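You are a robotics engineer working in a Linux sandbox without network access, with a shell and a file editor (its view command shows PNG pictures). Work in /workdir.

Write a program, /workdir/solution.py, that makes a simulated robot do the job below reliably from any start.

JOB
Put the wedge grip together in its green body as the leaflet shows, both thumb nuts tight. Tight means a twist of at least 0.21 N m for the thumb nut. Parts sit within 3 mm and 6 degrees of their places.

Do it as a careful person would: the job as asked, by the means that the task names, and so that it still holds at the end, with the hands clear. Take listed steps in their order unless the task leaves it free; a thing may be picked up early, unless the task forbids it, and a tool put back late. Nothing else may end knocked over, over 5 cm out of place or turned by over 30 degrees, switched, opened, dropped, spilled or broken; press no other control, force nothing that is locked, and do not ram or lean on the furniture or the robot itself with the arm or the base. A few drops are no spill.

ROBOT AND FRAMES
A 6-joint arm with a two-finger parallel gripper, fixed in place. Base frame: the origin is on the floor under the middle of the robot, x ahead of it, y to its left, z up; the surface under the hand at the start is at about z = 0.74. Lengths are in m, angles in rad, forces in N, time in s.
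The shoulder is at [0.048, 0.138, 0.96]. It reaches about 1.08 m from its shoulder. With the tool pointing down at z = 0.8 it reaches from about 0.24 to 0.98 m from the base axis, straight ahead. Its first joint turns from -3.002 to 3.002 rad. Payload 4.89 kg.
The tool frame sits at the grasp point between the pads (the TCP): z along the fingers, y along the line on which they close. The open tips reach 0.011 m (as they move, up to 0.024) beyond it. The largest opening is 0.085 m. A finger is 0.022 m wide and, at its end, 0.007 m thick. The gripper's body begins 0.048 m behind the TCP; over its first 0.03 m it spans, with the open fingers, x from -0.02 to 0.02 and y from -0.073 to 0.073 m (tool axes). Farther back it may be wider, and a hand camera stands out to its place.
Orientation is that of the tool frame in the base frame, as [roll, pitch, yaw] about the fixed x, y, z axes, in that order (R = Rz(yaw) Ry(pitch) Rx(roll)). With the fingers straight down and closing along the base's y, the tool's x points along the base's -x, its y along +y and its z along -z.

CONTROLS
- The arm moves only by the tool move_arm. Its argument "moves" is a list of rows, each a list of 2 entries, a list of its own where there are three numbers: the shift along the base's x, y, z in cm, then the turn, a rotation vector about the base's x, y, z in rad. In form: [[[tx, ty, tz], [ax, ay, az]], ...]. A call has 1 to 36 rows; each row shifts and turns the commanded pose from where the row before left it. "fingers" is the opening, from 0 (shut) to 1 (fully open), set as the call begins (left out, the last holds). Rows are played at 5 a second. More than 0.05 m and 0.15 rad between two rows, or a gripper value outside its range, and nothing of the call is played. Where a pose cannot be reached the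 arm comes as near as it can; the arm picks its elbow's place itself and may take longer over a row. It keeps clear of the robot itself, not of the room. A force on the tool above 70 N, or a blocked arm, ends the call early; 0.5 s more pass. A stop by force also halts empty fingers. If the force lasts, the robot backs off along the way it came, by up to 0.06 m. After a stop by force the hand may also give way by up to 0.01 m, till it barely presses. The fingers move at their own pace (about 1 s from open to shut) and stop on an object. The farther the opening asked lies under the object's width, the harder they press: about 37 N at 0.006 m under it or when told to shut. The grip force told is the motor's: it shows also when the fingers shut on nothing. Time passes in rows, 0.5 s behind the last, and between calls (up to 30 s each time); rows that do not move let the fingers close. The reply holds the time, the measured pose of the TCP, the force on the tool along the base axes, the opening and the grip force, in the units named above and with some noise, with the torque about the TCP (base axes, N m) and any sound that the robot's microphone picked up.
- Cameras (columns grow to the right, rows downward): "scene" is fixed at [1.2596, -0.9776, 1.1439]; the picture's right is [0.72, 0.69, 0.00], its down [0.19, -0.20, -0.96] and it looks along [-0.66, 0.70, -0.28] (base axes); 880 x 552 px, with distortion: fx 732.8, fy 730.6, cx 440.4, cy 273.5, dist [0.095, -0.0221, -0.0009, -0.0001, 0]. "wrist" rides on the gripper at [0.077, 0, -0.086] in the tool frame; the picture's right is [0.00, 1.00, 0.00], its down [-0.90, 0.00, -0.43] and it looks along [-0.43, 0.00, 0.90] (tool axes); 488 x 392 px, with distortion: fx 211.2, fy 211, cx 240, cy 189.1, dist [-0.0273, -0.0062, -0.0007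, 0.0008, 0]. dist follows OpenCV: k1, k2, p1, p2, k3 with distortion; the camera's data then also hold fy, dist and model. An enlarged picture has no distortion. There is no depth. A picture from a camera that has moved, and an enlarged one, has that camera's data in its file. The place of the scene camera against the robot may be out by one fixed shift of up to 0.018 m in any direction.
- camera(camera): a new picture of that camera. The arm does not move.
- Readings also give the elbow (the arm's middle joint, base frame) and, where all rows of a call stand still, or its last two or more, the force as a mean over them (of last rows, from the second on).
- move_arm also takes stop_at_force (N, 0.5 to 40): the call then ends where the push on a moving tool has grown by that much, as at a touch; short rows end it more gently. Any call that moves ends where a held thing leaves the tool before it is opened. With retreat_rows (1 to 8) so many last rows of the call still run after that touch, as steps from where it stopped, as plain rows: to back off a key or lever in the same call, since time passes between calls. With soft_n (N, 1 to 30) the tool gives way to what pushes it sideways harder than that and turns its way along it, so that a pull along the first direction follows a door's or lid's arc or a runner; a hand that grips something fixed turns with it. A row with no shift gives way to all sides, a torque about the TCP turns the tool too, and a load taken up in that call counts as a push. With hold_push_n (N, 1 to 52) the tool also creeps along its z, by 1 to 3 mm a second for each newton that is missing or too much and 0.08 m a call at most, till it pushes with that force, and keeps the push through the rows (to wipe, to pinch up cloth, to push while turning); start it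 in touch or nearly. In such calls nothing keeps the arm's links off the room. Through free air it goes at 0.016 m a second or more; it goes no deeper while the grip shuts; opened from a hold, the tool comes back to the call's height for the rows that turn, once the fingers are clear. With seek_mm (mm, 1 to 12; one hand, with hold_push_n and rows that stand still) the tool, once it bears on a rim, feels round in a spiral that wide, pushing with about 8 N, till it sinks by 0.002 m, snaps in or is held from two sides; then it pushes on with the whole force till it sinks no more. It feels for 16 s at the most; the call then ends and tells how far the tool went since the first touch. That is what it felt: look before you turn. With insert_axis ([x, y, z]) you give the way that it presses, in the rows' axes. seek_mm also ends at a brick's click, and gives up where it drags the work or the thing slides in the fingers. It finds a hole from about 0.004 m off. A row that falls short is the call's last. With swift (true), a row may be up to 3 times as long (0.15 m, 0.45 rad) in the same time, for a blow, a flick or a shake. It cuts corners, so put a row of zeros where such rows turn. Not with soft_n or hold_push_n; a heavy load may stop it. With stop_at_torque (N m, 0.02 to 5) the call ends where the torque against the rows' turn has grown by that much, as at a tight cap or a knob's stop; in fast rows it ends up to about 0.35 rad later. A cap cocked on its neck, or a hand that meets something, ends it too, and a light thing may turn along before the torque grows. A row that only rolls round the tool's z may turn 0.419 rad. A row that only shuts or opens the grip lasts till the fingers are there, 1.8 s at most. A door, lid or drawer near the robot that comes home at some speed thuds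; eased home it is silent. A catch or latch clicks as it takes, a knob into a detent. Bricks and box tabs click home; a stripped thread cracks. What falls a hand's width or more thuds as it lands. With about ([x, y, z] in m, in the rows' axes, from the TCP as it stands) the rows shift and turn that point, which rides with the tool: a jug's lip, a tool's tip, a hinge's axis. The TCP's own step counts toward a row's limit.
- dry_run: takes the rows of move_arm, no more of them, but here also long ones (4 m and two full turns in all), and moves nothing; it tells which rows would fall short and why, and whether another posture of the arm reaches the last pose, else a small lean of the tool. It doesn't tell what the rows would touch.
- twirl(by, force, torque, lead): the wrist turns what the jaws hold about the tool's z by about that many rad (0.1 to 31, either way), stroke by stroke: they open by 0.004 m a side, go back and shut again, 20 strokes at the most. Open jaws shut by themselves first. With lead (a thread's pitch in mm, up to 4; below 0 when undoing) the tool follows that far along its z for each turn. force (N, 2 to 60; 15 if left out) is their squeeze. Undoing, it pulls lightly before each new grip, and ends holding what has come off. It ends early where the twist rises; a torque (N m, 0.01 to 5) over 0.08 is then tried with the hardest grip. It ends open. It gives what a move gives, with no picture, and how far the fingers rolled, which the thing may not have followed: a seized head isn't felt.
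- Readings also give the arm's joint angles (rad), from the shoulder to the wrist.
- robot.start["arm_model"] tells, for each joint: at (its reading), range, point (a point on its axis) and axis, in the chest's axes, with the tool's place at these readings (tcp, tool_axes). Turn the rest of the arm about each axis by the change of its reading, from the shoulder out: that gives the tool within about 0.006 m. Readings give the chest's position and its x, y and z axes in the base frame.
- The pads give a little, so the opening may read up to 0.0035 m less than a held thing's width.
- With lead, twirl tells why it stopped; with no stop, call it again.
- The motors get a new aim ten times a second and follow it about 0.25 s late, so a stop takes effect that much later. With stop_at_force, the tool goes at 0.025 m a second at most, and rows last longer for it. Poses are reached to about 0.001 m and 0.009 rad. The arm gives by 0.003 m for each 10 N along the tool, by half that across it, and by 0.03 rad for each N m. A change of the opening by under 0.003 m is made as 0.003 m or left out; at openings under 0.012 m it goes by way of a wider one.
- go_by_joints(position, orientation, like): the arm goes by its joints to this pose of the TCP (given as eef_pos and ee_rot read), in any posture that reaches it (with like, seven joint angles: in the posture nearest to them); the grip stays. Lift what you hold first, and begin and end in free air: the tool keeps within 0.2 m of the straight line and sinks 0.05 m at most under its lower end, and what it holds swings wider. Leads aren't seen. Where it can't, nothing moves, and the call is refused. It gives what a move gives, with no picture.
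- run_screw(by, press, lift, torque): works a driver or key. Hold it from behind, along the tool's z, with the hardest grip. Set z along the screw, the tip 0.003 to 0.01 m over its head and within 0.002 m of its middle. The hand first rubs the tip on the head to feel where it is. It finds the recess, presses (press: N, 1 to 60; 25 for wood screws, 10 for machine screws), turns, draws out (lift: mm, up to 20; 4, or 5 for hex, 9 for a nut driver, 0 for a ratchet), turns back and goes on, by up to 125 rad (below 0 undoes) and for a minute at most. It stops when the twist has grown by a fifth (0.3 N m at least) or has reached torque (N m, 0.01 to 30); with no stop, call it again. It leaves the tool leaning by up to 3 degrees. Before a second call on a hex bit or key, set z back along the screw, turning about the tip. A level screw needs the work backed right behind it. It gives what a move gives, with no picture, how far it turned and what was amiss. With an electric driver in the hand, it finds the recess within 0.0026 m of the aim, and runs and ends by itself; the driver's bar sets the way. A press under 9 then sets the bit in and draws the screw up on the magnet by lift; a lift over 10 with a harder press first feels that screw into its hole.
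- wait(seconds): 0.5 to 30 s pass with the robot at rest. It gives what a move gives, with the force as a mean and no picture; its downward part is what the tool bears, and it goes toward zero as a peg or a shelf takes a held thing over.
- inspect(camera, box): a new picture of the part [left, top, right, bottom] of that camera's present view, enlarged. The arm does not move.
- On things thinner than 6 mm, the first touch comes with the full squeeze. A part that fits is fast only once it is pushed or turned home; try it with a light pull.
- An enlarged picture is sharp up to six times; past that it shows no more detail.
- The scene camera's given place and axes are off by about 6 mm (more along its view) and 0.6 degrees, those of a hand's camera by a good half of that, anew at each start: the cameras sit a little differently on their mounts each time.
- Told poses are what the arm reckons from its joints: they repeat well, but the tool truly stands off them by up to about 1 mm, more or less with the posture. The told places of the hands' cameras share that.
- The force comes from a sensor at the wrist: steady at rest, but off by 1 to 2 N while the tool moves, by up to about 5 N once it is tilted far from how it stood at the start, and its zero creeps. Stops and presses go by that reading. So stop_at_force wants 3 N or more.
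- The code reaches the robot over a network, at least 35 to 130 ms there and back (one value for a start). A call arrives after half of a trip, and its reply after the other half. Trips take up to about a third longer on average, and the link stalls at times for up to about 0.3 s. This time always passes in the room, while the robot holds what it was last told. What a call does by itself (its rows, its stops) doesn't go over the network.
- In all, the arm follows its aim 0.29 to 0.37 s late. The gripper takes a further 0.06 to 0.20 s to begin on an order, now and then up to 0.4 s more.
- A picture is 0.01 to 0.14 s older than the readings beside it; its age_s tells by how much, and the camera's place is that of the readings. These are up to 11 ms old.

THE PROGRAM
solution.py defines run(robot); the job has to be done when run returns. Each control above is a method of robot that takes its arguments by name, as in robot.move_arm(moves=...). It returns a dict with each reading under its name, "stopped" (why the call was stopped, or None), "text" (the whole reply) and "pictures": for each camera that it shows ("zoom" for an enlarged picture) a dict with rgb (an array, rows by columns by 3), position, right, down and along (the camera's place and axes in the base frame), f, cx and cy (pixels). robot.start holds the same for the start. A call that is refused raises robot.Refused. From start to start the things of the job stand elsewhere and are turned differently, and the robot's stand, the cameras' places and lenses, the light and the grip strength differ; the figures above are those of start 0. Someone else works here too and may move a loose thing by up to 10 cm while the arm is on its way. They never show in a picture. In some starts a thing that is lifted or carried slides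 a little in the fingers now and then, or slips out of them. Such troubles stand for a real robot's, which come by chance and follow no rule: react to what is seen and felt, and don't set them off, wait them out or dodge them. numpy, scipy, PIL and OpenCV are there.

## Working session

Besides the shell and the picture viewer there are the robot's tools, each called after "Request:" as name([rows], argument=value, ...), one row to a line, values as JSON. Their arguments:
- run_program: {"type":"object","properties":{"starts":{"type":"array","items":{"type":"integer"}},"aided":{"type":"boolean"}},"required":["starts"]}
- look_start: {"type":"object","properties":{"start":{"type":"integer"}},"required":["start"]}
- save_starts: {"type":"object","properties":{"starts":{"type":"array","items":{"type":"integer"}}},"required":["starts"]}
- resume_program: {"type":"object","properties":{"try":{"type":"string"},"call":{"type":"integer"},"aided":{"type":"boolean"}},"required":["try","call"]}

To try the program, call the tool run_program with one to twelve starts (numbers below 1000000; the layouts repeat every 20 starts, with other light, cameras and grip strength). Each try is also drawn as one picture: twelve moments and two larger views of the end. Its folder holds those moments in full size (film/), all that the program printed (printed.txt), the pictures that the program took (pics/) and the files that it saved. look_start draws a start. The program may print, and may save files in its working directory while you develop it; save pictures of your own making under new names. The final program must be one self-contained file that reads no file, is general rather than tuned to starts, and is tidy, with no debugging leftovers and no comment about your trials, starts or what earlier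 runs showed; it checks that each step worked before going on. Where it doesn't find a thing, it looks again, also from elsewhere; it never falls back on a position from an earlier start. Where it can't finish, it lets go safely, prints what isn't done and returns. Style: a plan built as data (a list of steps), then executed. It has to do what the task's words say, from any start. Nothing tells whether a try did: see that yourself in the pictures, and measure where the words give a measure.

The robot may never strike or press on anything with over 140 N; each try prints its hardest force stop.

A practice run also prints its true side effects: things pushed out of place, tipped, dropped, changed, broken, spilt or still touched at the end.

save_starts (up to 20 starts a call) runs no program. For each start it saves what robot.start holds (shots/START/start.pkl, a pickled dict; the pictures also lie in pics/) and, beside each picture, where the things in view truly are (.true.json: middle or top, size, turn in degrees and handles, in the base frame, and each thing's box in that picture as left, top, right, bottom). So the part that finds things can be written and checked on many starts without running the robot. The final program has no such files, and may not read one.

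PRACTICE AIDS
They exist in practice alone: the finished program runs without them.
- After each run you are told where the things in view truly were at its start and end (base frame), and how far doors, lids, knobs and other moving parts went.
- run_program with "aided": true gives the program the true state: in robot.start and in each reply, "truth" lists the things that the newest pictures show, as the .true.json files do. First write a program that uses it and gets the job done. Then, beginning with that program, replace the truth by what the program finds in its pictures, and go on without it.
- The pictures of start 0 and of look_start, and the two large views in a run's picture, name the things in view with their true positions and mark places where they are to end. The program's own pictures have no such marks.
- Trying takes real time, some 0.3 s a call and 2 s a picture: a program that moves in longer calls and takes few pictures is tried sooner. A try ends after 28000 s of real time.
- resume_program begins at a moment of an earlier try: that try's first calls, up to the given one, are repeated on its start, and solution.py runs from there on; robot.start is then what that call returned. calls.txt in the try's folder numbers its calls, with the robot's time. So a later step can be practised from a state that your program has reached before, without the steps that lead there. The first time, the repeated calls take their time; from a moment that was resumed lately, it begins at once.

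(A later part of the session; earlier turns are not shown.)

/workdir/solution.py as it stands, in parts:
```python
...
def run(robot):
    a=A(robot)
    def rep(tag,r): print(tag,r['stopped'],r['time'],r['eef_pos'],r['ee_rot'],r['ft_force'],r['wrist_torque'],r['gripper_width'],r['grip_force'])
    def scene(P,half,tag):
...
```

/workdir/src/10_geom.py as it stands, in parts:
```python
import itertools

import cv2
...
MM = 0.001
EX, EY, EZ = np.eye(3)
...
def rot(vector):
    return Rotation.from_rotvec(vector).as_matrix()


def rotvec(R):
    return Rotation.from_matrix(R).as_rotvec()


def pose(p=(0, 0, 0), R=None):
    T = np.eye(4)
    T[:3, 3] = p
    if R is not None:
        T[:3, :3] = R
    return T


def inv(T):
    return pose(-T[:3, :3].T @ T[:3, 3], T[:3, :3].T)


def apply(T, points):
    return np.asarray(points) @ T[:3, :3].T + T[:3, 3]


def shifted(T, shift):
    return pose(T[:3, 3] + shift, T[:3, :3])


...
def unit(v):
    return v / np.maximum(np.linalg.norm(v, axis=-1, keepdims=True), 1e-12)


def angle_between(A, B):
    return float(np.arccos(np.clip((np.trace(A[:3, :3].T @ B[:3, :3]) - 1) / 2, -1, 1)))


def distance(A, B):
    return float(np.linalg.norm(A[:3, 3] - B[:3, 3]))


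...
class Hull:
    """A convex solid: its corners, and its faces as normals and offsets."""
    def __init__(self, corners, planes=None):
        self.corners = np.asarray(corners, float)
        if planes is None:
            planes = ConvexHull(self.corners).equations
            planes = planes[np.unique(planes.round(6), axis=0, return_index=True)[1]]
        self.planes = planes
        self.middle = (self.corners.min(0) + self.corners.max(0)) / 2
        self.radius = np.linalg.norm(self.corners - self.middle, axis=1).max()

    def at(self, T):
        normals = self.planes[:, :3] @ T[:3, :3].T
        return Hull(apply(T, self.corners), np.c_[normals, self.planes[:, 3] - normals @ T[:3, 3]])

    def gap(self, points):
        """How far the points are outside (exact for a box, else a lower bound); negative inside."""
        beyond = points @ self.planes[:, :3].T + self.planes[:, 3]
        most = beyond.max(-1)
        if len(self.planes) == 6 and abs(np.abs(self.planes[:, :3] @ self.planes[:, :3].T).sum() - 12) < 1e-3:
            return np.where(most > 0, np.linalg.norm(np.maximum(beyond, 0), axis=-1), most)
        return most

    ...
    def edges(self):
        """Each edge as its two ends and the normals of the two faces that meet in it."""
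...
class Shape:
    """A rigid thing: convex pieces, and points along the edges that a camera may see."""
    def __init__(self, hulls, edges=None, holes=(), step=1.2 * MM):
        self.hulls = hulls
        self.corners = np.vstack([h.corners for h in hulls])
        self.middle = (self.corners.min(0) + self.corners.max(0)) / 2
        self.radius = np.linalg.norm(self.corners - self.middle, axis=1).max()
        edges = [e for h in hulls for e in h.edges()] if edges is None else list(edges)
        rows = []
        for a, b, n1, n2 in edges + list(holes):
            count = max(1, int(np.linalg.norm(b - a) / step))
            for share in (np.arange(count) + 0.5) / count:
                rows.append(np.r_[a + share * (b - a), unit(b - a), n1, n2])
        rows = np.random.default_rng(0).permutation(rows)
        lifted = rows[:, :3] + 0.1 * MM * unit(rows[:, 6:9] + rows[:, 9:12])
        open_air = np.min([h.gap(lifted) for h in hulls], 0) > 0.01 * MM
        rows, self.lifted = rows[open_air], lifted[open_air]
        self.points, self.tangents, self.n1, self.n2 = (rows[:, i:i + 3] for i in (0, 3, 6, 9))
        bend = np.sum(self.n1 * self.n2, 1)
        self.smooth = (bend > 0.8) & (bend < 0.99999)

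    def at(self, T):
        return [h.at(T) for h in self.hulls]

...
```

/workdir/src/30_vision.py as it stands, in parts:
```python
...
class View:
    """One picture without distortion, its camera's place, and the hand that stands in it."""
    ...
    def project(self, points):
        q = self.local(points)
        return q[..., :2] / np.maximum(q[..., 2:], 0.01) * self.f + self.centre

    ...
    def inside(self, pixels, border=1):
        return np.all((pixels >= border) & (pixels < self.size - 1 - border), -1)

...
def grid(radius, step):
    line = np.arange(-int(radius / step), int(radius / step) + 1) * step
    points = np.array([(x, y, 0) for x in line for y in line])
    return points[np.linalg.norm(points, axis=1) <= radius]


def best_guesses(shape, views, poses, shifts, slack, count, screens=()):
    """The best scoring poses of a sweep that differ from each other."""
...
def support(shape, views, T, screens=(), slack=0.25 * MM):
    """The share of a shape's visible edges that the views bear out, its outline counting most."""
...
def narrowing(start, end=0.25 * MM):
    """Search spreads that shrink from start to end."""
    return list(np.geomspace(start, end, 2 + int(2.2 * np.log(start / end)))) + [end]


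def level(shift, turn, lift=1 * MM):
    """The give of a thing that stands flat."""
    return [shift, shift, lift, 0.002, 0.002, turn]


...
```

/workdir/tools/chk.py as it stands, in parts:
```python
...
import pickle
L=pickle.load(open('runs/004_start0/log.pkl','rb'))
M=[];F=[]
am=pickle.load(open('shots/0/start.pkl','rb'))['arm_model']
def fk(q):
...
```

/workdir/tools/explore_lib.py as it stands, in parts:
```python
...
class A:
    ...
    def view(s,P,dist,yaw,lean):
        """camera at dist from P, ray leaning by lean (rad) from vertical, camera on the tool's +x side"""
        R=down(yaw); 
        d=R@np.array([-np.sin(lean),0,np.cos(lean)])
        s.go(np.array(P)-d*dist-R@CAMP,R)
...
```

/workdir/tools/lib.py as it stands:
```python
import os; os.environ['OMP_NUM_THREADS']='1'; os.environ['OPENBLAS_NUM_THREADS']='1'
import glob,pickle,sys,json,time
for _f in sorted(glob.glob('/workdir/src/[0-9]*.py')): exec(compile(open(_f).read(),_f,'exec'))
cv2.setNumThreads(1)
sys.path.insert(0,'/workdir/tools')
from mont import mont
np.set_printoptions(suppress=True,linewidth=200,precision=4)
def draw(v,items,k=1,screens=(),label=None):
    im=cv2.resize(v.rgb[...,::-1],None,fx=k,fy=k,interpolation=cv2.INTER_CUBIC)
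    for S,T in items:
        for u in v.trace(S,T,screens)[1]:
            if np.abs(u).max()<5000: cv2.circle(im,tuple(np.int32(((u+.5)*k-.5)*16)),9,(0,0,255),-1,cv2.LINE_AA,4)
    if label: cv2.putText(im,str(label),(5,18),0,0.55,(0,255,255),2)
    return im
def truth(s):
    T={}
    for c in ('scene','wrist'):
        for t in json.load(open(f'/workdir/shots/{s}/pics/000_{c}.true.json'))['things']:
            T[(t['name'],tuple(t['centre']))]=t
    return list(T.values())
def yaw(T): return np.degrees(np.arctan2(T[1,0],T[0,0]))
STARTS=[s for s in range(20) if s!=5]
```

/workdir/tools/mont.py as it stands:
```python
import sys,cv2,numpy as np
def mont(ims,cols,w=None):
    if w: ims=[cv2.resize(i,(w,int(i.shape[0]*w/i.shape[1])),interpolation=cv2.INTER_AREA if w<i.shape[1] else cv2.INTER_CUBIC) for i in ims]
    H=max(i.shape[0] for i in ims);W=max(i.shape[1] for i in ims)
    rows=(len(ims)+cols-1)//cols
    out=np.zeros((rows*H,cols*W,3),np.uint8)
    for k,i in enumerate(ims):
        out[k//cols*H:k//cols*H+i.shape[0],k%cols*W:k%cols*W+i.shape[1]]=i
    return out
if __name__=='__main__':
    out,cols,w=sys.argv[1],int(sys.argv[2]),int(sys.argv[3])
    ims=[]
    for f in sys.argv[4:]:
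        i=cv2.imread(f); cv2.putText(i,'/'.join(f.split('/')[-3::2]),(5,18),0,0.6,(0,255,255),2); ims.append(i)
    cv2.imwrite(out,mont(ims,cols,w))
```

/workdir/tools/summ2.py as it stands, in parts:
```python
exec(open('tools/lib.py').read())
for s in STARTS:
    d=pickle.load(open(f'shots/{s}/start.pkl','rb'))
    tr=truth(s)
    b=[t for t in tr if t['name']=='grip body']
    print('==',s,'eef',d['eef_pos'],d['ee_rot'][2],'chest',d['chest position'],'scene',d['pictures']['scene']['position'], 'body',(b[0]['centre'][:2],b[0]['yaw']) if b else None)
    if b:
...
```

View /workdir/view/a.png

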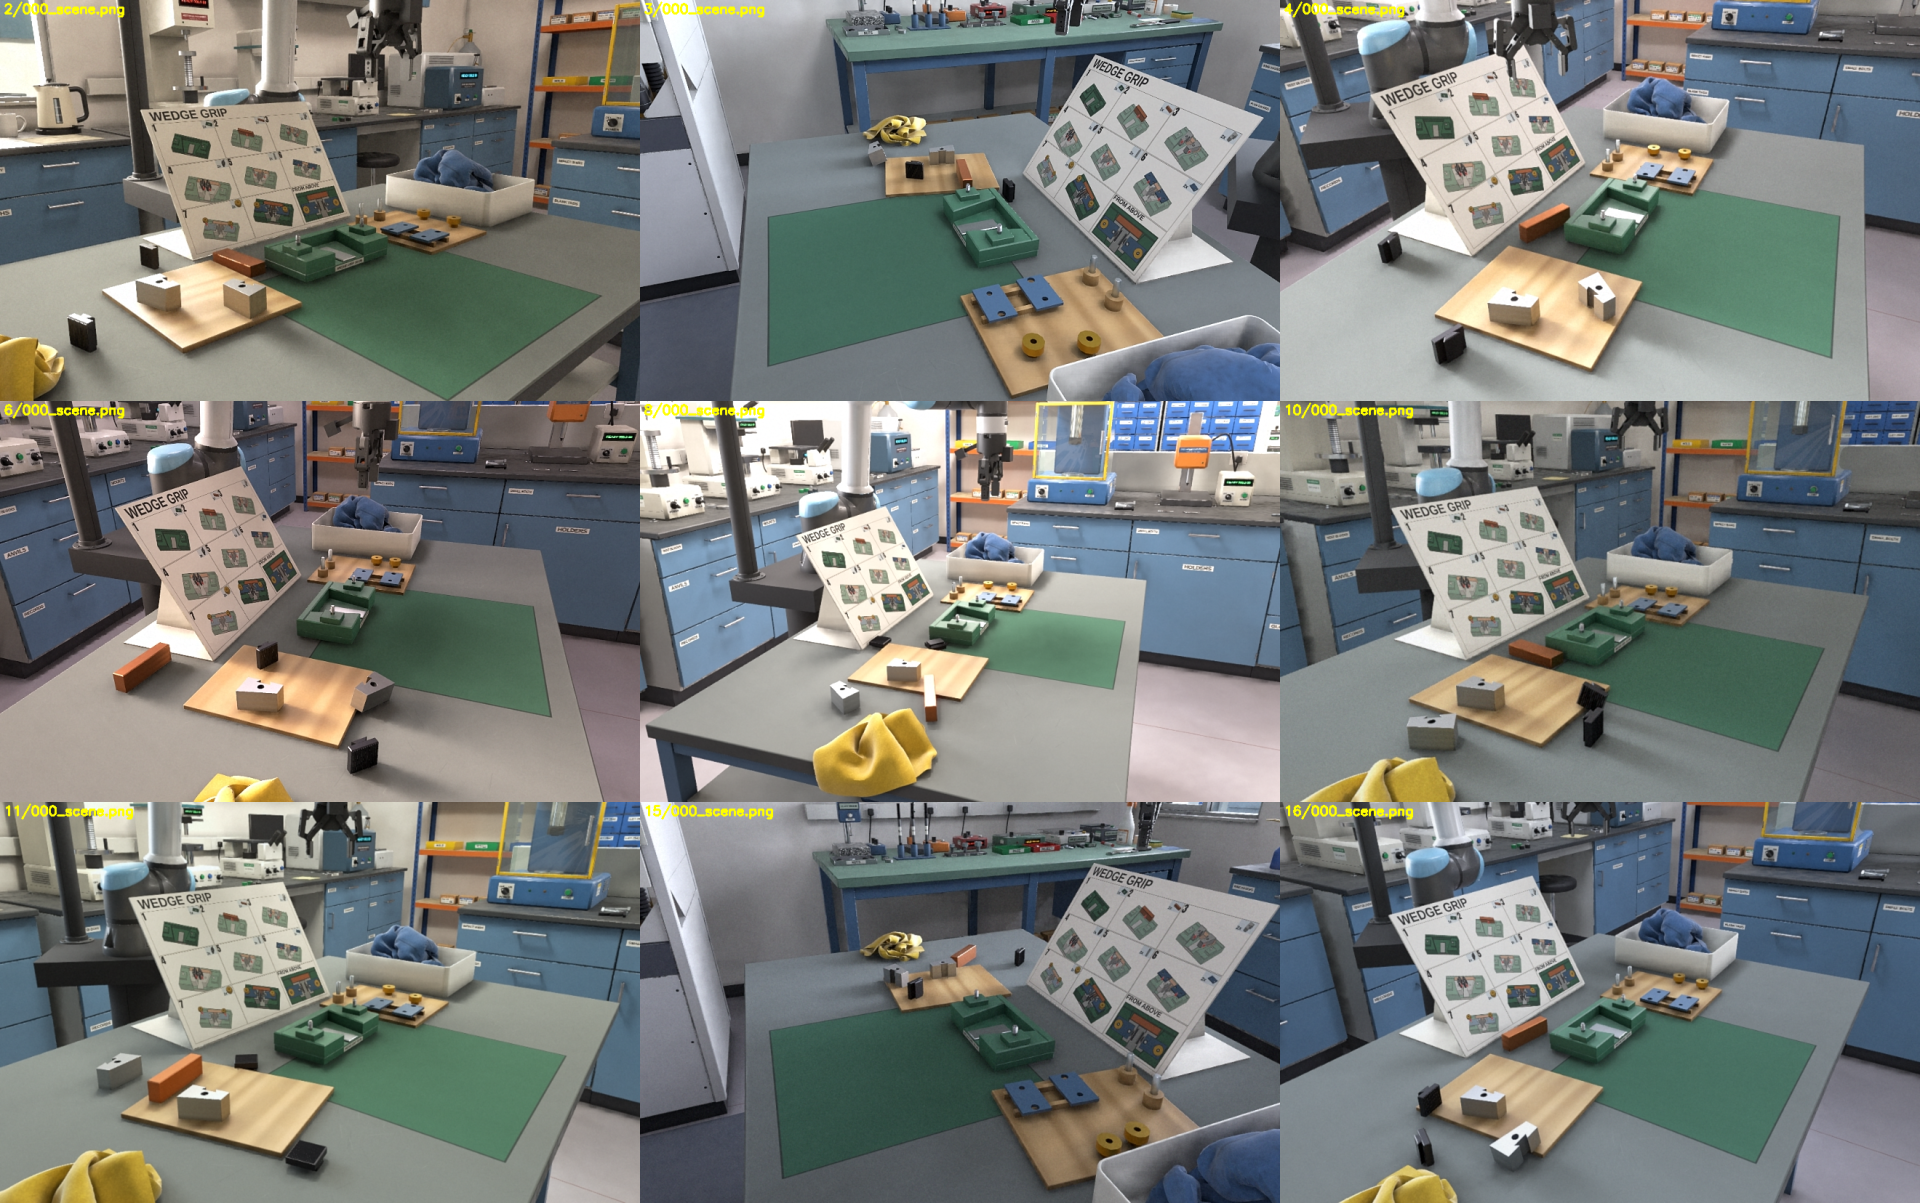

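```bash
cd /workdir; cat > src/40_arm.py <<'E'


# ---------------------------------------------------------------- the arm, the hand and the room round them

UPPER, FORE, WRIST, TOOL = 0.425, 0.392, 0.1, 0.242
SHOULDER_SIDE, ELBOW_SIDE, WRIST_SIDE = 0.138, 0.007, 0.134
OPEN = 0.0853


class Trouble(Exception):
    """A step did not work."""


def tip(width):
    """How far the finger tips reach beyond the TCP at this opening."""
    return np.sqrt(0.0575 ** 2 - (0.037 - (OPEN - width) / 2) ** 2) - 0.0332


@functools.lru_cache(None)
def hand_boxes(half_mm):
    """The hand as boxes in the tool's frame (low and high corner), and all their corners."""
    h, t = half_mm, tip(2 * half_mm * MM) / MM
    finger = [(-11, 11, h, h + 7.5, t - 38, t), (-8, 8, h + 7.5, h + 14, t - 38, t - 3),
              (-14, 14, h + 7.5, h + 22, t - 46, t - 26), (-20, 20, h + 3, h + 34, t - 64, t - 38),
              (-20, 20, 20, max(h + 34, 62), -100, t - 64)]
    rest = [(-20, 20, -40, 40, -78, -48), (-44, 44, -44, 44, -145, -72), (-60, -28, -19, 19, -120, -69),
            (40, 100, -23, 23, -125, -77)]
    rows = finger + [(x0, x1, -y1, -y0, z0, z1) for x0, x1, y0, y1, z0, z1 in finger] + rest
    boxes = np.array(rows, float).reshape(-1, 3, 2) * MM
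    return boxes, np.array([corner for b in boxes for corner in itertools.product(*b)])


def hand_hulls(T, width):
    """The parts of the hand that stand in the pictures, a little larger than they are."""
    boxes, _ = hand_boxes(round(width / 2 / MM, 1))
    grown = boxes[:-1] + np.array([-0.6, 0.6]) * MM
    return [Hull(list(itertools.product(*b))).at(T) for b in grown]


class Thing:
    """A shape at a pose, and the berth to give it beyond its faces."""

    def __init__(self, shape, T, berth=0.0):
        self.shape, self.berth = shape, berth
        self.put(T)

    def put(self, T):
        self.T, self.hulls = T, self.shape.at(T)
        self.middle, self.frame = apply(T, self.shape.middle), apply(T, self.shape.frame)

    def gap(self, points, radii=0.0):
        return min((h.gap(points) - radii).min() for h in self.hulls) - self.berth


class Arm:
    """Kinematics, clearance and motion."""

    def __init__(self, robot):
        self.robot, model = robot, robot.start["arm_model"]
        self.foot = np.array(robot.start["chest position"]) + model["point"][0]
        self.ranges = np.delete(model["range"], 2, 0) + [0.06, -0.06]
        self.table = 0.74
        self.read(robot.start)
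        self.aim = self.T

    def read(self, reply):
        self.T = pose(reply["eef_pos"], Rotation.from_euler("xyz", reply["ee_rot"]).as_matrix())
        self.width, self.force = reply["gripper_width"], np.array(reply["ft_force"])
        self.reply = reply

    def joints(self, T):
        """The joint angles for a pose with the elbow up; None where it is out of reach."""
        x, z = T[:3, 0], T[:3, 2]
        centre = T[:3, 3] - TOOL * z - self.foot
        if np.hypot(*centre[:2]) < 0.3:
            return None
        q1 = np.arctan2(centre[1], centre[0]) - np.arcsin(WRIST_SIDE / np.hypot(*centre[:2]))
        out, side = np.array([(np.cos(q1), np.sin(q1), 0), (-np.sin(q1), np.cos(q1), 0)])
        link = unit(cross(z, side))
        w = centre - WRIST * link
        bend = ((w @ out) ** 2 + w[2] ** 2 - UPPER ** 2 - FORE ** 2) / (2 * UPPER * FORE)
        if abs(bend) > 0.96 or abs(z @ side) > 0.92:
            return None
        q3 = np.arccos(bend)
        q2 = np.arctan2(w @ out, w[2]) - np.arctan2(FORE * np.sin(q3), UPPER + FORE * bend)
        q = np.array([q1, q2, q3, q2 + q3 + np.arctan2(link[2], link @ out), np.arccos(z @ side),
                      np.arctan2(cross(x, link) @ z, -link @ x)])
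        return q if np.all((q > self.ranges[:, 0]) & (q < self.ranges[:, 1])) else None

    def frame(self, q):
        """At these joint angles: the tool's axes, and balls that fill the links, with their radii."""
        out, side = np.array([(np.cos(q[0]), np.sin(q[0]), 0), (-np.sin(q[0]), np.cos(q[0]), 0)])
        upper, fore, link = (np.sin(a) * out + np.cos(a) * EZ for a in (q[1], q[1] + q[2], q[1] + q[2] - q[3] + np.pi / 2))
        z = np.cos(q[4]) * side + np.sin(q[4]) * cross(side, link)
        x = -np.cos(q[5]) * link - np.sin(q[5]) * cross(z, link)
        shoulder, elbow = self.foot + SHOULDER_SIDE * side, self.foot + ELBOW_SIDE * side + UPPER * upper
        first = elbow + FORE * fore
        second = first + (WRIST_SIDE - ELBOW_SIDE) * side
        centre = second + WRIST * link
        rods = [(shoulder, shoulder + UPPER * upper, 0.052, 22), (shoulder + UPPER * upper, elbow, 0.058, 7),
                (elbow, first, 0.042, 16), (first - 0.02 * side, second, 0.045, 7),
                (second - 0.02 * link, centre, 0.045, 6), (centre - 0.02 * z, centre + 0.1 * z, 0.045, 6)]
        balls = np.vstack([a + np.outer(np.arange(n) / (n - 1), b - a) for a, b, _, n in rods])
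        return np.c_[x, cross(z, x), z], balls, np.concatenate([[r] * n for _, _, r, n in rods])

    def hand_gap(self, T, width, things):
        """The least room between the hand and the table or these things."""
        boxes, corners = hand_boxes(round(width / 2 / MM, 1))
        corners = apply(T, corners)
        gap = corners[:, 2].min() - self.table
        for thing in things:
            if np.linalg.norm(thing.middle - T[:3, 3] + 0.06 * T[:3, 2]) < thing.shape.radius + 0.15:
                local = ((thing.frame - T[:3, 3]) @ T[:3, :3])[:, None]
                beyond = np.maximum(np.maximum(boxes[..., 0] - local, local - boxes[..., 1]), 0)
                gap = min(gap, np.sqrt(np.sum(beyond * beyond, 2).min()) - thing.berth, thing.gap(corners))
        return gap

    def arm_gap(self, T, things):
        """The least room between the links and the table or these things; negative if out of reach."""
        q = self.joints(T)
        if q is None:
            return -1.0
        _, balls, radii = self.frame(q)
        lowest = (balls[:, 2] - radii).min()
        return min([lowest - self.table] + [t.gap(balls, radii) for t in things if t.frame[:, 2].max() > lowest - 0.05])

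    def load_gap(self, load, things):
        """The least room between a carried thing and the table or these things."""
        near = [t for t in things if np.linalg.norm(t.middle - load.middle) < t.shape.radius + load.shape.radius + 0.04]
        return min([load.frame[:, 2].min() - self.table] + [min(t.gap(load.frame), load.gap(t.frame) - t.berth) for t in near])

    def line(self, A, B, step=0.03, turn=0.12):
        """Poses from A straight to B, the tool turning the way that the joints allow."""
        qa, qb = self.joints(A), self.joints(B)
        by_joints = qa is not None and qb is not None and (angle_between(A, B) > 0.3 or abs(qb[5] - qa[5]) > 3)
        way = rotvec(B[:3, :3] @ A[:3, :3].T)
        swing = np.linalg.norm(way)
        if by_joints:
            axes = [self.frame(q)[0] for q in np.linspace(qa, qb, 9)]
            swing = 8 * max(angle_between(a, b) for a, b in zip(axes, axes[1:]))
        count = max(1, int(np.ceil(max(distance(A, B) / step, swing / turn))))
        return [pose(A[:3, 3] + s * (B[:3, 3] - A[:3, 3]),
                     self.frame(qa + s * (qb - qa))[0] if by_joints else rot(s * way) @ A[:3, :3])
                for s in np.arange(1, count + 1) / count]

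    def follow(self, poses, rest=1, **options):
        """Plays these poses as rows; tells why it was stopped, if it was."""
        rows, before = [], self.aim
        for T in poses:
            rows.append([list((T[:3, 3] - before[:3, 3]) * 100), list(rotvec(T[:3, :3] @ before[:3, :3].T))])
            before = T
        rows += [[[0, 0, 0], [0, 0, 0]]] * rest
        for first in range(0, len(rows), 36):
            self.read(self.robot.move_arm(moves=rows[first:first + 36], **options))
            if self.reply["stopped"]:
                break
        strayed = distance(self.T, before) > 6 * MM or angle_between(self.T, before) > 0.05
        self.aim = self.T if self.reply["stopped"] or strayed else before
        return self.reply["stopped"] or ("fell short" if strayed else None)

    def fingers(self, width):
        rows = 2 + int(abs(width - self.width) / OPEN * 5 + 1)
        self.follow([], rest=rows, fingers=float(np.clip(width / OPEN, 0, 1)))

    def settle(self, T, tolerance=0.2 * MM):
        """Goes to a pose close by and takes out what is left of the error."""
        self.follow(self.line(self.aim, T, 0.01))
        for _ in range(3):
            shift, turn = T[:3, 3] - self.T[:3, 3], rotvec(T[:3, :3] @ self.T[:3, :3].T)
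            if np.linalg.norm(shift) < tolerance and np.linalg.norm(turn) < 0.006 or self.reply["stopped"]:
                break
            self.follow([pose(self.aim[:3, 3] + shift, rot(turn * (np.linalg.norm(turn) > 0.004)) @ self.aim[:3, :3])])

    def route(self, goal, things, width, load=None, vias=()):
        """The lowest way to the goal that keeps clear of things: up, across and down; None if there is none."""
        def room(T):
            gap = min(self.hand_gap(T, width, things), self.arm_gap(T, things))
            return gap if load is None else min(gap, self.load_gap(Thing(load[0], T @ load[1]), things))

        def above(T, z):
            """Over T at that height, drawn in toward the robot as far as the reach calls for."""
            inward = unit((self.foot - T[:3, 3]) * [1, 1, 0])
            spots = (shifted(T, max(z - T[2, 3], 0) * (EZ + slope * inward)) for slope in (0, 0.3, 0.7, 1.5))
            return next((S for S in spots if self.joints(S) is not None), T)

        start = self.aim
        ends = [(start, room(start)), (goal, room(goal))]
        low = min(start[2, 3], goal[2, 3])
        for via in list(vias) + [()]:
            for z in [None] + list(low + np.array([0, 0.02, 0.04, 0.06, 0.09, 0.12, 0.16, 0.22, 0.3])):
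                corners = [start, goal] if z is None else [start, above(start, z), above(goal, z), goal]
                if len(via):
                    if z is None:
                        continue
                    corners.insert(2, pose((*via, corners[2][2, 3]), goal[:3, :3]))
                path = [T for A, B in zip(corners, corners[1:]) if distance(A, B) + angle_between(A, B) > 1e-5
                        for T in self.line(A, B, 0.02)]
                if all(room(T) > min([0.012] + [gap - MM + 0.2 * distance(T, end) for end, gap in ends]) for T in path):
                    return corners
        return None
E
python - <<'E'
import re
p='/workdir/src/10_geom.py'; s=open(p).read()
s=s.replace("import itertools\n","import functools\nimport itertools\n")
s=s.replace('''def angle_between''','''def cross(a, b):
    return np.array([a[1] * b[2] - a[2] * b[1], a[2] * b[0] - a[0] * b[2], a[0] * b[1] - a[1] * b[0]])


def angle_between''')
s=s.replace('''        self.radius = np.linalg.norm(self.corners - self.middle, axis=1).max()

    def at(self, T):
        normals''','''        self.radius = np.linalg.norm(self.corners - self.middle, axis=1).max()
        self.is_box = len(planes) == 6 and abs(np.abs(planes[:, :3] @ planes[:, :3].T).sum() - 12) < 1e-3

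    def at(self, T):
        normals''')
s=s.replace("        if len(self.planes) == 6 and abs(np.abs(self.planes[:, :3] @ self.planes[:, :3].T).sum() - 12) < 1e-3:\n","        if self.is_box:\n")
s=s.replace('''        self.smooth = (bend > 0.8) & (bend < 0.99999)
''','''        self.smooth = (bend > 0.8) & (bend < 0.99999)
        cells = np.floor(np.vstack([self.corners, self.points]) / (3.5 * step))
        self.frame = np.vstack([self.corners, self.points])[np.unique(cells, axis=0, return_index=True)[1]]
''')
open(p,'w').write(s)
E
cat > tools/t_arm.py <<'E'
exec(open('tools/lib.py').read())
class R: start=pickle.load(open('shots/0/start.pkl','rb'))
a=Arm(R)
L=pickle.load(open('runs/004_start0/log.pkl','rb'))
for l in L[::12]:
    T=pose(l['pos'],Rotation.from_euler('xyz',l['rot']).as_matrix()); q=a.joints(T)
    print(q, None if q is None else (q-np.delete(l['q'],2), angle_between(a.frame(q)[0],T)))
leaf=Thing(LEAFLET,pose((.347,-.208,.74),rot(EZ*np.radians(91))))
for p,y in (((0.765,-0.514,0.856),-90),((0.772,-0.515,0.861),180),((0.765,-0.528,0.77),180)):
    T=pose(p,Rotation.from_euler('xyz',[np.pi,0,np.radians(y)]).as_matrix())
    print(a.arm_gap(T,[leaf]))
print(len(BODY.frame),len(LEAFLET.frame))
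body=Thing(BODY,pose((.599,-.25,.74),rot(EZ*np.pi/2)))
T=pose((.6,-.25,.82),T[:3,:3])
t=time.time()
for i in range(100): a.hand_gap(T,.04,[body,leaf])
print(time.time()-t); t=time.time()
for i in range(100): a.arm_gap(T,[body,leaf])
print(time.time()-t)
# hand overlay
L=pickle.load(open('runs/005_start0/log.pkl','rb'))
M=pose(np.array([-.9,0,4])*MM,rot(np.radians([-.2,0,.2])))
ims=[]
w=[.0853,.0432,.0081]; k=0
for l in L:
    if l['tag']=='fingers_full':
        v=View(l['pic'],M); T=pose(l['pos'],Rotation.from_euler('xyz',l['rot']).as_matrix())
        im=cv2.resize(np.uint8(np.clip(v.rgb[...,::-1]*1.8,0,255)),None,fx=1.3,fy=1.3)
        for h in hand_hulls(T,w[k]):
            for p,q,_,_ in h.edges():
                if min(v.local(p)[2],v.local(q)[2])>.01: cv2.line(im,tuple(np.int32(v.project(p)*1.3)),tuple(np.int32(v.project(q)*1.3)),(0,0,255),1)
        ims.append(im); k+=1
cv2.imwrite('view/a.png',mont(ims,3))
for s in STARTS[:8]:
    d=pickle.load(open(f'shots/{s}/start.pkl','rb')); R.start=d; a=Arm(R); v=View(d['pictures']['wrist'],np.eye(4)); m=inv(a.T)@v.told; print(m[:3,3],m[:3,2],v.f)
E
python tools/t_arm.py
```

```text
[-0.6068  0.4593  1.62    2.0797  1.5713 -0.6064] (array([ 0.0002,  0.0003, -0.001 ,  0.0007,  0.0003,  0.0006]), 0.0)
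[-0.7094  0.3894  1.7347  2.1234  1.5675  0.8591] (array([-0.0004,  0.0004, -0.0003,  0.0014,  0.0005,  0.0001]), 2.1073424255447017e-08)
[-0.6216  0.4031  1.781   2.1838  1.5687  1.738 ] (array([-0.0006,  0.0001, -0.001 , -0.0012, -0.0003,  0.    ]), 0.0)
[-0.3527  0.4042  1.8325  1.7644  1.7384  2.8289] (array([ 0.0003,  0.0012, -0.0005, -0.0006,  0.0004,  0.0019]), 2.1073424255447017e-08)
[-0.6114  0.3248  1.8288  2.1594  1.5692 -2.18  ] (array([ 0.0016, -0.0002, -0.0002,  0.0024,  0.0002,  0.002 ]), 0.0)
[-1.0132  0.8581  1.1192  1.9781  1.5694 -2.5828] (array([ 0.0008, -0.0009,  0.0002, -0.0009,  0.0004,  0.0002]), 0.0)
[-0.7826  1.0796  0.6455  1.7246  1.5726 -2.3482] (array([-0.0006, -0.0024,  0.0035,  0.0016, -0.0014, -0.0012]), 0.0)
[-1.1228  0.9872  0.8993  1.8876  1.5731 -2.6904] (array([-0.0008,  0.0012, -0.0017, -0.0004, -0.0009,  0.0006]), 0.0)
[-0.3909  0.376   2.001   2.3748  1.5696 -1.9615] (array([0.0001, 0.001 , 0.001 , 0.0008, 0.0006, 0.0005]), 2.1073424255447017e-08)
[-0.1673  0.4823  1.8306  2.312   1.575  -1.7348] (array([ 0.0007,  0.0003, -0.0004, -0.001 ,  0.001 ,  0.0002]), 2.9802322387695312e-08)
[-0.3726  0.1298  2.2745  2.4051  1.5684 -1.9412] (array([-0.0006,  0.0008,  0.0005,  0.0001, -0.0006,  0.0018]), 2.1073424255447017e-08)
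-0.0017286882457424185
-0.005561295925728751
-0.01861578288442122
1116 58
0.07614803314208984
0.015082597732543945
[ 0.0767 -0.0001 -0.0866] [-0.4315  0.0015  0.9021] 211.2
[ 0.077  -0.     -0.0862] [-0.4294 -0.0003  0.9031] 211.2
[ 0.077   0.0001 -0.0864] [-0.43   -0.0002  0.9028] 211.2
[ 0.077   0.0003 -0.0864] [-0.4297  0.0008  0.903 ] 211.2
[ 0.077   0.0002 -0.086 ] [-0.431  -0.0003  0.9023] 211.2
[ 0.0763 -0.0002 -0.0865] [-0.4301 -0.0019  0.9028] 211.2
[ 0.0769  0.0001 -0.0861] [-0.4318  0.0002  0.902 ] 211.2
[ 0.0771 -0.0001 -0.0864] [-0.4319 -0.0013  0.9019] 211.2
```

View /workdir/view/a.png

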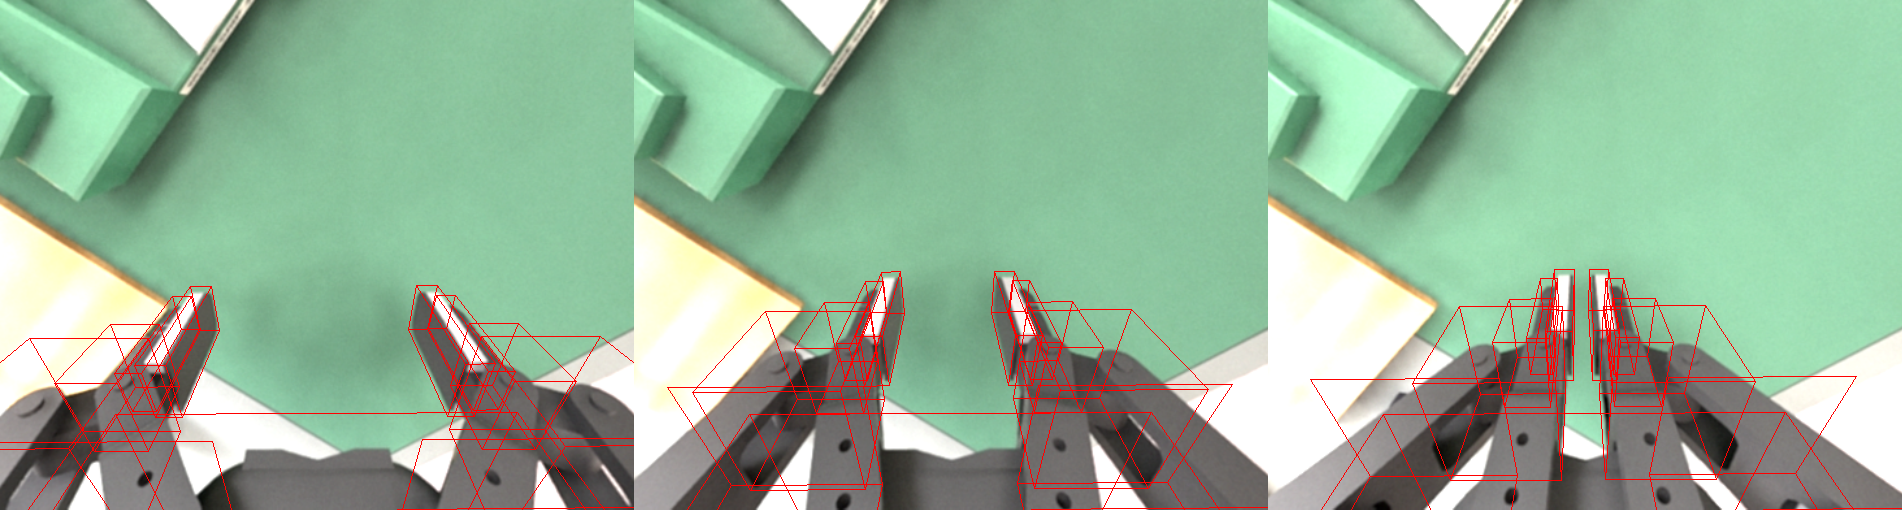

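```bash
cd /workdir; cat > src/45_eyes.py <<'E'


# ---------------------------------------------------------------- the cameras

class Eyes:
    """Takes pictures, and keeps what is known of how each camera sits on its mount."""

    def __init__(self, robot, arm):
        self.robot, self.arm, self.lenses = robot, arm, robot.start["pictures"]
        self.mounts = {"wrist": np.eye(4), "scene": np.eye(4)}
        self.fixed = View(self.lenses["scene"], None).told
        self.holder = inv(arm.T) @ View(self.lenses["wrist"], None).told

    def place(self, camera, T):
        """Where a camera is while the tool is at T."""
        return (T @ self.holder if camera == "wrist" else self.fixed) @ self.mounts[camera]

    def frame(self, camera, points):
        """The part of the camera's present view that holds these points; None if they are out of it."""
        lens = self.lenses[camera]
        q = apply(inv(self.place(camera, self.arm.T)), points)
        q = np.clip(q[:, :2] / np.maximum(q[:, 2:], 0.01), -1.5, 1.5)
        pixels = q * (1 + lens["dist"][0] * np.sum(q * q, 1, keepdims=True)) * lens["f"] + [lens["cx"], lens["cy"]]
        size = np.array(lens["rgb"].shape[1::-1])
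        low, high = np.maximum(pixels.min(0) - 4, 0), np.minimum(pixels.max(0) + 4, size)
        if np.any(high <= low):
            return None
        half = size / 2 * np.clip(np.max((high - low) / size), 1 / 6, 1)
        middle = np.clip((low + high) / 2, half, size - half)
        return [int(round(v)) for v in np.r_[middle - half, middle + half]]

    def take(self, camera, points=None):
        """A picture, enlarged to these points if any are given."""
        part = None if points is None else self.frame(camera, points)
        if part is None:
            picture = self.robot.camera(camera=camera)["pictures"][camera]
        else:
            picture = self.robot.inspect(camera=camera, box=part)["pictures"]["zoom"]
        return View(picture, self.mounts[camera], hand_hulls(self.arm.T, self.arm.width))

    def station(self, target, away, heading, slant, tilt=0.0):
        """The tool's pose that puts the hand's camera so far from the target.

        The camera stands toward the heading as seen from the tool, and its ray slants that much
        from the tool's axis; a tilt lifts the camera's side of the hand.
        """
        R = rot(heading * EZ) @ rot(np.pi * EX) @ rot(tilt * EY)
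        ray = R @ [-np.sin(slant), 0, np.cos(slant)]
        return pose(target - away * ray - R @ self.holder[:3, 3], R)
E
cat > src/50_find.py <<'E'


# ---------------------------------------------------------------- finding things

def upright(spot, yaw):
    return pose(spot, rot(yaw * EZ))


def green(rgb):
    r, g, b = np.moveaxis(cv2.blur(rgb, (5, 5)).astype(np.float32) + 5, 2, 0)
    return (g > 1.18 * r) & (g > 0.98 * b)


def find_standing(shape, views, spot, shifts, yaws, slack, screens=(), count=5):
    """The best supported pose of a big thing that stands on the table near a spot, and its support."""
    found = []
    for guess in best_guesses(shape, views, [upright(spot, yaw) for yaw in yaws], shifts, slack, count, screens):
        T = fit(shape, views, guess, narrowing(1.5 * slack, MM), level(0.02, 0.1, 0.01), screens)
        found.append((T, support(shape, views, T, screens)))
    return max(found, key=lambda item: item[1])


def find_body(view, table):
    spot, shifts = np.array([0.6, 0, table]), grid(0.8, 0.008)
    pixels = view.project(spot + shifts + 0.02 * EZ)
    shifts, pixels = shifts[view.inside(pixels)], pixels[view.inside(pixels)].astype(int)
    near_green = cv2.blur(green(view.rgb).astype(np.float32), (31, 31))[pixels[:, 1], pixels[:, 0]] > 0.25
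    if not near_green.any():
        return None, 0.0
    shifts = shifts[near_green]
    return find_standing(BODY, [view], spot + shifts.mean(0), shifts - shifts.mean(0), np.radians(np.arange(0, 360, 7.5)), 0.005)
E
cat > tools/t_body.py <<'E'
exec(open('tools/lib.py').read())
ims=[]
for s in STARTS:
    d=pickle.load(open(f'shots/{s}/start.pkl','rb')); v=View(d['pictures']['scene'],np.eye(4))
    t=time.time(); T,sc=find_body(v,.74); t1=time.time()
    L,sl=find_standing(LEAFLET,[v],apply(T,[0,.25,0]),grid(.2,.01),np.radians(yaw(T)+np.arange(-24,25,4)),.008,BODY.at(T))
    U,su=find_standing(TUB,[v],apply(T,[.48,0,0]),grid(.2,.01),np.radians(yaw(T)+np.arange(-24,25,4)),.008,BODY.at(T))
    print(s,T[:3,3],round(yaw(T),1),round(sc,2),'leaf',apply(inv(T),L[:3,3]),round(yaw(L),1),round(sl,2),'tub',apply(inv(T),U[:3,3]),round(yaw(U),1),round(su,2),round(t1-t,1),round(time.time()-t1,1))
E
python tools/t_body.py
```

```text
0 [ 0.5984 -0.2493  0.7354] 89.3 0.73 leaf [ 0.0427  0.27   -0.0016] 90.2 0.6 tub [ 0.4691  0.0527 -0.0009] 92.4 0.63 1.3 0.5
1 [0.6656 0.3279 0.742 ] 135.0 0.74 leaf [0.0042 0.2654 0.0042] 136.6 0.66 tub [0.4947 0.0577 0.0004] 136.0 0.63 1.4 0.5
2 [ 0.596  -0.1425  0.7485] 90.3 0.76 leaf [0.0212 0.2686 0.0017] 93.8 0.7 tub [ 0.5158  0.0673 -0.0021] 91.5 0.71 1.3 0.5
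3 [0.5598 0.3579 0.7553] 134.6 0.79 leaf [0.0157 0.2639 0.0038] 134.0 0.66 tub [ 0.4866  0.0581 -0.0009] 134.4 0.59 1.4 0.5
4 [0.6448 0.3525 0.7718] 135.3 0.68 leaf [-0.0042  0.2645  0.0051] 134.2 0.57 tub [ 0.5179  0.0581 -0.0035] 134.6 0.63 1.4 0.6
6 [ 0.5951 -0.2541  0.7507] 90.1 0.74 leaf [-0.0351  0.2506  0.0078] 89.1 0.67 tub [0.4924 0.0559 0.0008] 89.9 0.67 1.3 0.5
7 [ 0.597  -0.0886  0.7438] 90.0 0.66 leaf [-0.0247  0.2323  0.0068] 86.8 0.43 tub [0.4871 0.0551 0.0015] 89.6 0.63 1.5 0.5
8 [ 0.6036 -0.1942  0.7565] 90.0 0.66 leaf [-0.0147  0.2643  0.0091] 89.1 0.68 tub [0.4962 0.0569 0.0009] 90.1 0.69 1.3 0.5
9 [0.674  0.3912 0.7624] 135.4 0.7 leaf [0.0036 0.2604 0.0016] 134.1 0.58 tub [0.5091 0.0554 0.0031] 135.4 0.74 1.4 0.5
10 [0.6332 0.2816 0.751 ] 134.7 0.68 leaf [0.0016 0.2478 0.0063] 133.5 0.65 tub [ 0.5087  0.0631 -0.0044] 135.0 0.69 1.3 0.5
11 [0.6375 0.4185 0.7363] 134.9 0.66 leaf [0.0242 0.2563 0.0052] 131.6 0.56 tub [ 0.4858  0.0551 -0.0002] 135.5 0.5 1.3 0.5
12 [0.5802 0.3626 0.7612] 135.1 0.7 leaf [0.0066 0.2683 0.0006] 135.6 0.73 tub [ 0.4796  0.0724 -0.0095] 135.5 0.7 1.4 0.5
13 [0.6006 0.3813 0.745 ] 135.2 0.78 leaf [-0.0155  0.2581  0.0041] 136.0 0.71 tub [ 0.4969  0.0603 -0.0012] 136.6 0.58 1.2 0.5
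14 [0.6562 0.3509 0.7516] 134.8 0.76 leaf [-0.0177  0.2684  0.0061] 134.0 0.7 tub [ 0.496   0.0591 -0.0024] 134.7 0.68 1.4 0.5
15 [0.7007 0.3531 0.7607] 134.7 0.7 leaf [0.0148 0.2645 0.004 ] 133.9 0.67 tub [0.4891 0.0616 0.0019] 135.1 0.74 1.5 0.6
16 [0.7132 0.3601 0.7643] 135.3 0.72 leaf [-0.0157  0.265   0.0061] 136.5 0.62 tub [0.5044 0.0569 0.002 ] 135.7 0.67 1.4 0.5
17 [0.5628 0.424  0.756 ] 134.5 0.71 leaf [-0.001   0.2524  0.0038] 134.4 0.65 tub [0.4897 0.0563 0.0007] 134.9 0.64 1.6 0.6
18 [0.5988 0.3072 0.7365] 135.4 0.77 leaf [0.0132 0.2702 0.0044] 134.8 0.7 tub [0.4911 0.0562 0.0011] 135.1 0.68 1.3 0.6
19 [ 0.5942 -0.1536  0.7475] 90.5 0.72 leaf [-0.0317  0.2636  0.0044] 90.9 0.55 tub [ 0.4902  0.0579 -0.0008] 90.1 0.66 1.3 0.5
```

```bash
cd /workdir; mkdir -p dev; cat > tools/build.py <<'E'
import glob,sys
parts=[open(f).read() for f in sorted(glob.glob('/workdir/src/[0-9]*.py'))]+[open(f).read() for f in sys.argv[1:]]
s=''.join(parts); compile(s,'solution.py','exec'); open('/workdir/solution.py','w').write(s); print(s.count('\n'),'lines')
E
cat > dev/collect.py <<'E'


def run(robot):
    import pickle, time
    log=[]
    arm=Arm(robot); eyes=Eyes(robot,arm)
    v=View(robot.start['pictures']['scene'],eyes.mounts['scene'])
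    B,sc=find_body(v,.74)
    y0=np.arctan2(B[1,0],B[0,0])
    L,sl=find_standing(LEAFLET,[v],apply(B,[0,.25,0]),grid(.2,.01),y0+np.radians(np.arange(-24,25,4)),.008,BODY.at(B))
    B[2,3]=L[2,3]=.74
    things=[Thing(BODY,B,.02),Thing(LEAFLET,L,.025),Thing(Shape([box(-120,120,-160,160,0,160)],step=.005),B@pose((.49,.055,0)))]
    def go(T):
        c=arm.route(T,things,arm.width)
        if c is None: print('no route'); return False
        print(arm.follow([P for A,Bb in zip(c,c[1:]) for P in arm.line(A,Bb,.045,.14)],rest=2),len(c),arm.reply['time']); return True
    def snap(tag,cam,pts=None):
        part=None if pts is None else eyes.frame(cam,pts)
        r=robot.camera(camera=cam) if part is None else robot.inspect(camera=cam,box=part)
        log.append(dict(tag=tag,cam=cam,pic=r['pictures'][cam if part is None else 'zoom'],T=arm.T,w=arm.width,truth=r.get('truth')))
    def bx(c,h): return apply(B,np.array(list(itertools.product(*[(a-b,a+b) for a,b in zip(c,h)]))))
    az=np.arctan2(B[1,3],B[0,3]-.06)
    for k,(h,tilt,away) in enumerate(((-2.2,0,.27),(-.75,.45,.2),(.75,0,.27),(2.2,.45,.2))):
        if go(eyes.station(apply(B,[0,0,.035]),away,az+np.pi+h,.2 if tilt==0 else .25,tilt)):
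            snap('body','wrist',bx((0,0,.035),(.115,.07,.035)))
    snap('scenebody','scene',bx((0,0,.035),(.115,.07,.035)))
    snap('scene','scene')
    for k,(c,h) in enumerate((((-.3,0,0),1.57),((-.3,0,0),-0.8),((.25,0,0),1.57))):
        P=apply(B,c)
        if go(eyes.station(P,.42 if k<2 else .3,np.arctan2(P[1],P[0]-.06)+np.pi+h,.15,0.2)):
            snap('full%d'%k,'wrist')
            for dx,dy in (itertools.product((-.13,.13),(-.14,.14)) if k<2 else [(0,0)]):
                snap('tile%d'%k,'wrist',bx((c[0]+dx,dy,.02),(.14,.15,.02) if k<2 else (.11,.13,.02)))
    for dx,dy in itertools.product((-.43,-.17),(-.14,.14)):
        snap('scenetile','scene',bx((dx,dy,.02),(.14,.15,.02)))
    snap('scenepins','scene',bx((.25,0,.02),(.11,.13,.03)))
    pickle.dump(log,open('log.pkl','wb'))
E
python tools/build.py dev/collect.py
```

```text
777 lines
```

Request:
run_program(starts=[0,8], aided=true)

```text
start 0: the program ran to its end; ended at 26 s after 24 calls; force stops 0; side effects: none; picture: runs/006_start0/film.png
truly, at the start (base frame, m): pusher block middle [0.538, -0.658, 0.757], turned 17.0 degrees; jaw carrier middle [0.588, -0.563, 0.765], turned -89.0 degrees; toothed jaw middle [0.765, -0.528, 0.759], turned 28.0 degrees; jaw carrier middle [0.49, -0.193, 0.757], turned -106.0 degrees; toothed jaw middle [0.411, -0.489, 0.759], turned 159.0 degrees; guide pin middle [0.5, -0.055, 0.773], turned 90.0 degrees; keeper plate middle [0.672, -0.045, 0.76], turned -90.0 degrees; guide pin middle [0.5, 0.005, 0.773], turned 90.0 degrees; keeper plate middle [0.598, -0.045, 0.76], turned 90.0 degrees; thumb nut middle [0.66, 0.065, 0.758], turned 90.0 degrees; thumb nut middle [0.596, 0.082, 0.758], turned 50.0 degrees; blue t-shirt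 middle [0.539, 0.233, 0.79], its own corners (two of the hem, then the upper outer ends) [[0.497, 0.137, 0.746], [0.515, 0.168, 0.745], [0.579, 0.137, 0.774], [0.565, 0.138, 0.748]], the middle of its top edge [0.56, 0.289, 0.825], 12% lying open; laundry tub middle [0.545, 0.238, 0.78], turned 90.0 degrees; pin board middle [0.59, 0.005, 0.754], turned 90.0 degrees
truly, at the end (base frame, m): pusher block middle [0.538, -0.658, 0.757], turned 17.0 degrees; jaw carrier middle [0.588, -0.563, 0.765], turned -89.0 degrees; toothed jaw middle [0.765, -0.528, 0.759], turned 28.0 degrees; jaw carrier middle [0.49, -0.193, 0.757], turned -106.0 degrees; toothed jaw middle [0.411, -0.489, 0.759], turned 159.0 degrees; guide pin middle [0.5, -0.055, 0.773], turned 90.0 degrees; keeper plate middle [0.672, -0.045, 0.76], turned -90.0 degrees; guide pin middle [0.5, 0.005, 0.773], turned 90.0 degrees; keeper plate middle [0.598, -0.045, 0.76], turned 90.0 degrees; thumb nut middle [0.66, 0.065, 0.758], turned 90.0 degrees; thumb nut middle [0.596, 0.082, 0.758], turned 50.0 degrees; pin board middle [0.59, 0.005, 0.754], turned 90.0 degrees; blue t-shirt middle [0.539, 0.233, 0.79], its own corners (two of the hem, then the upper outer ends) [[0.497, 0.137, 0.746], [0.515, 0.168, 0.745], [0.579, 0.137, 0.774], [0.565, 0.138, 0.748]], the middle of its top edge [0.56, 0.289, 0.825], 12% lying open; laundry tub middle [0.545, 0.238, 0.78], turned 90.0 degrees; grip body middle [0.599, -0.25, 0.774], turned 90.0 degrees; wedge grip leaflet middle [0.339, -0.207, 0.873], turned 92.0 degrees
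None 2 6.6
None 2 10.3
None 2 14.0
None 2 17.7
None 2 21.0
no route
None 2 25.4

start 8: the program ran to its end; ended at 32 s after 30 calls; force stops 0; side effects: none; picture: runs/006_start8/film.png
truly, at the start (base frame, m): pusher block middle [0.667, -0.586, 0.762], turned 115.0 degrees; jaw carrier middle [0.578, -0.513, 0.765], turned -90.0 degrees; toothed jaw middle [0.573, -0.33, 0.748], turned -97.0 degrees; jaw carrier middle [0.505, -0.635, 0.757], turned -111.0 degrees; toothed jaw middle [0.445, -0.365, 0.748], turned 111.0 degrees; guide pin middle [0.5, -0.005, 0.773], turned 90.0 degrees; keeper plate middle [0.672, 0.005, 0.76], turned -90.0 degrees; guide pin middle [0.5, 0.055, 0.773], turned 90.0 degrees; keeper plate middle [0.598, 0.005, 0.76], turned 90.0 degrees; thumb nut middle [0.644, 0.123, 0.758], turned -163.0 degrees; thumb nut middle [0.57, 0.115, 0.758], turned 90.0 degrees; pin board middle [0.59, 0.055, 0.754], turned 90.0 degrees; grip body middle [0.599, -0.2, 0.774], turned 90.0 degrees; wedge grip leaflet middle [0.328, -0.196, 0.873], turned 89.0 degrees; blue t-shirt middle [0.539, 0.284, 0.79], its own corners (two of the hem, then the upper outer ends) [[0.497, 0.188, 0.746], [0.515, 0.218, 0.745], [0.579, 0.187, 0.774], [0.565, 0.189, 0.748]], the middle of its top edge [0.56, 0.34, 0.825], 12% lying open
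truly, at the end (base frame, m): pusher block middle [0.667, -0.586, 0.762], turned 115.0 degrees; jaw carrier middle [0.578, -0.513, 0.765], turned -90.0 degrees; toothed jaw middle [0.573, -0.33, 0.748], turned -97.0 degrees; jaw carrier middle [0.505, -0.635, 0.757], turned -111.0 degrees; toothed jaw middle [0.445, -0.365, 0.748], turned 111.0 degrees; guide pin middle [0.5, -0.005, 0.773], turned 90.0 degrees; keeper plate middle [0.672, 0.005, 0.76], turned -90.0 degrees; guide pin middle [0.5, 0.055, 0.773], turned 90.0 degrees; keeper plate middle [0.598, 0.005, 0.76], turned 90.0 degrees; thumb nut middle [0.644, 0.123, 0.758], turned -163.0 degrees; thumb nut middle [0.57, 0.115, 0.758], turned 90.0 degrees; pin board middle [0.59, 0.055, 0.754], turned 90.0 degrees; blue t-shirt middle [0.539, 0.284, 0.79], its own corners (two of the hem, then the upper outer ends) [[0.497, 0.188, 0.746], [0.515, 0.218, 0.745], [0.579, 0.187, 0.774], [0.565, 0.189, 0.748]], the middle of its top edge [0.56, 0.34, 0.825], 12% lying open; laundry tub middle [0.545, 0.288, 0.78], turned 90.0 degrees; grip body middle [0.599, -0.2, 0.774], turned 90.0 degrees; wedge grip leaflet middle [0.328, -0.196, 0.873], turned 89.0 degrees
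None 2 6.6
None 2 10.2
None 2 13.8
None 2 17.4
None 2 20.6
None 2 25.6
None 2 31.8
```

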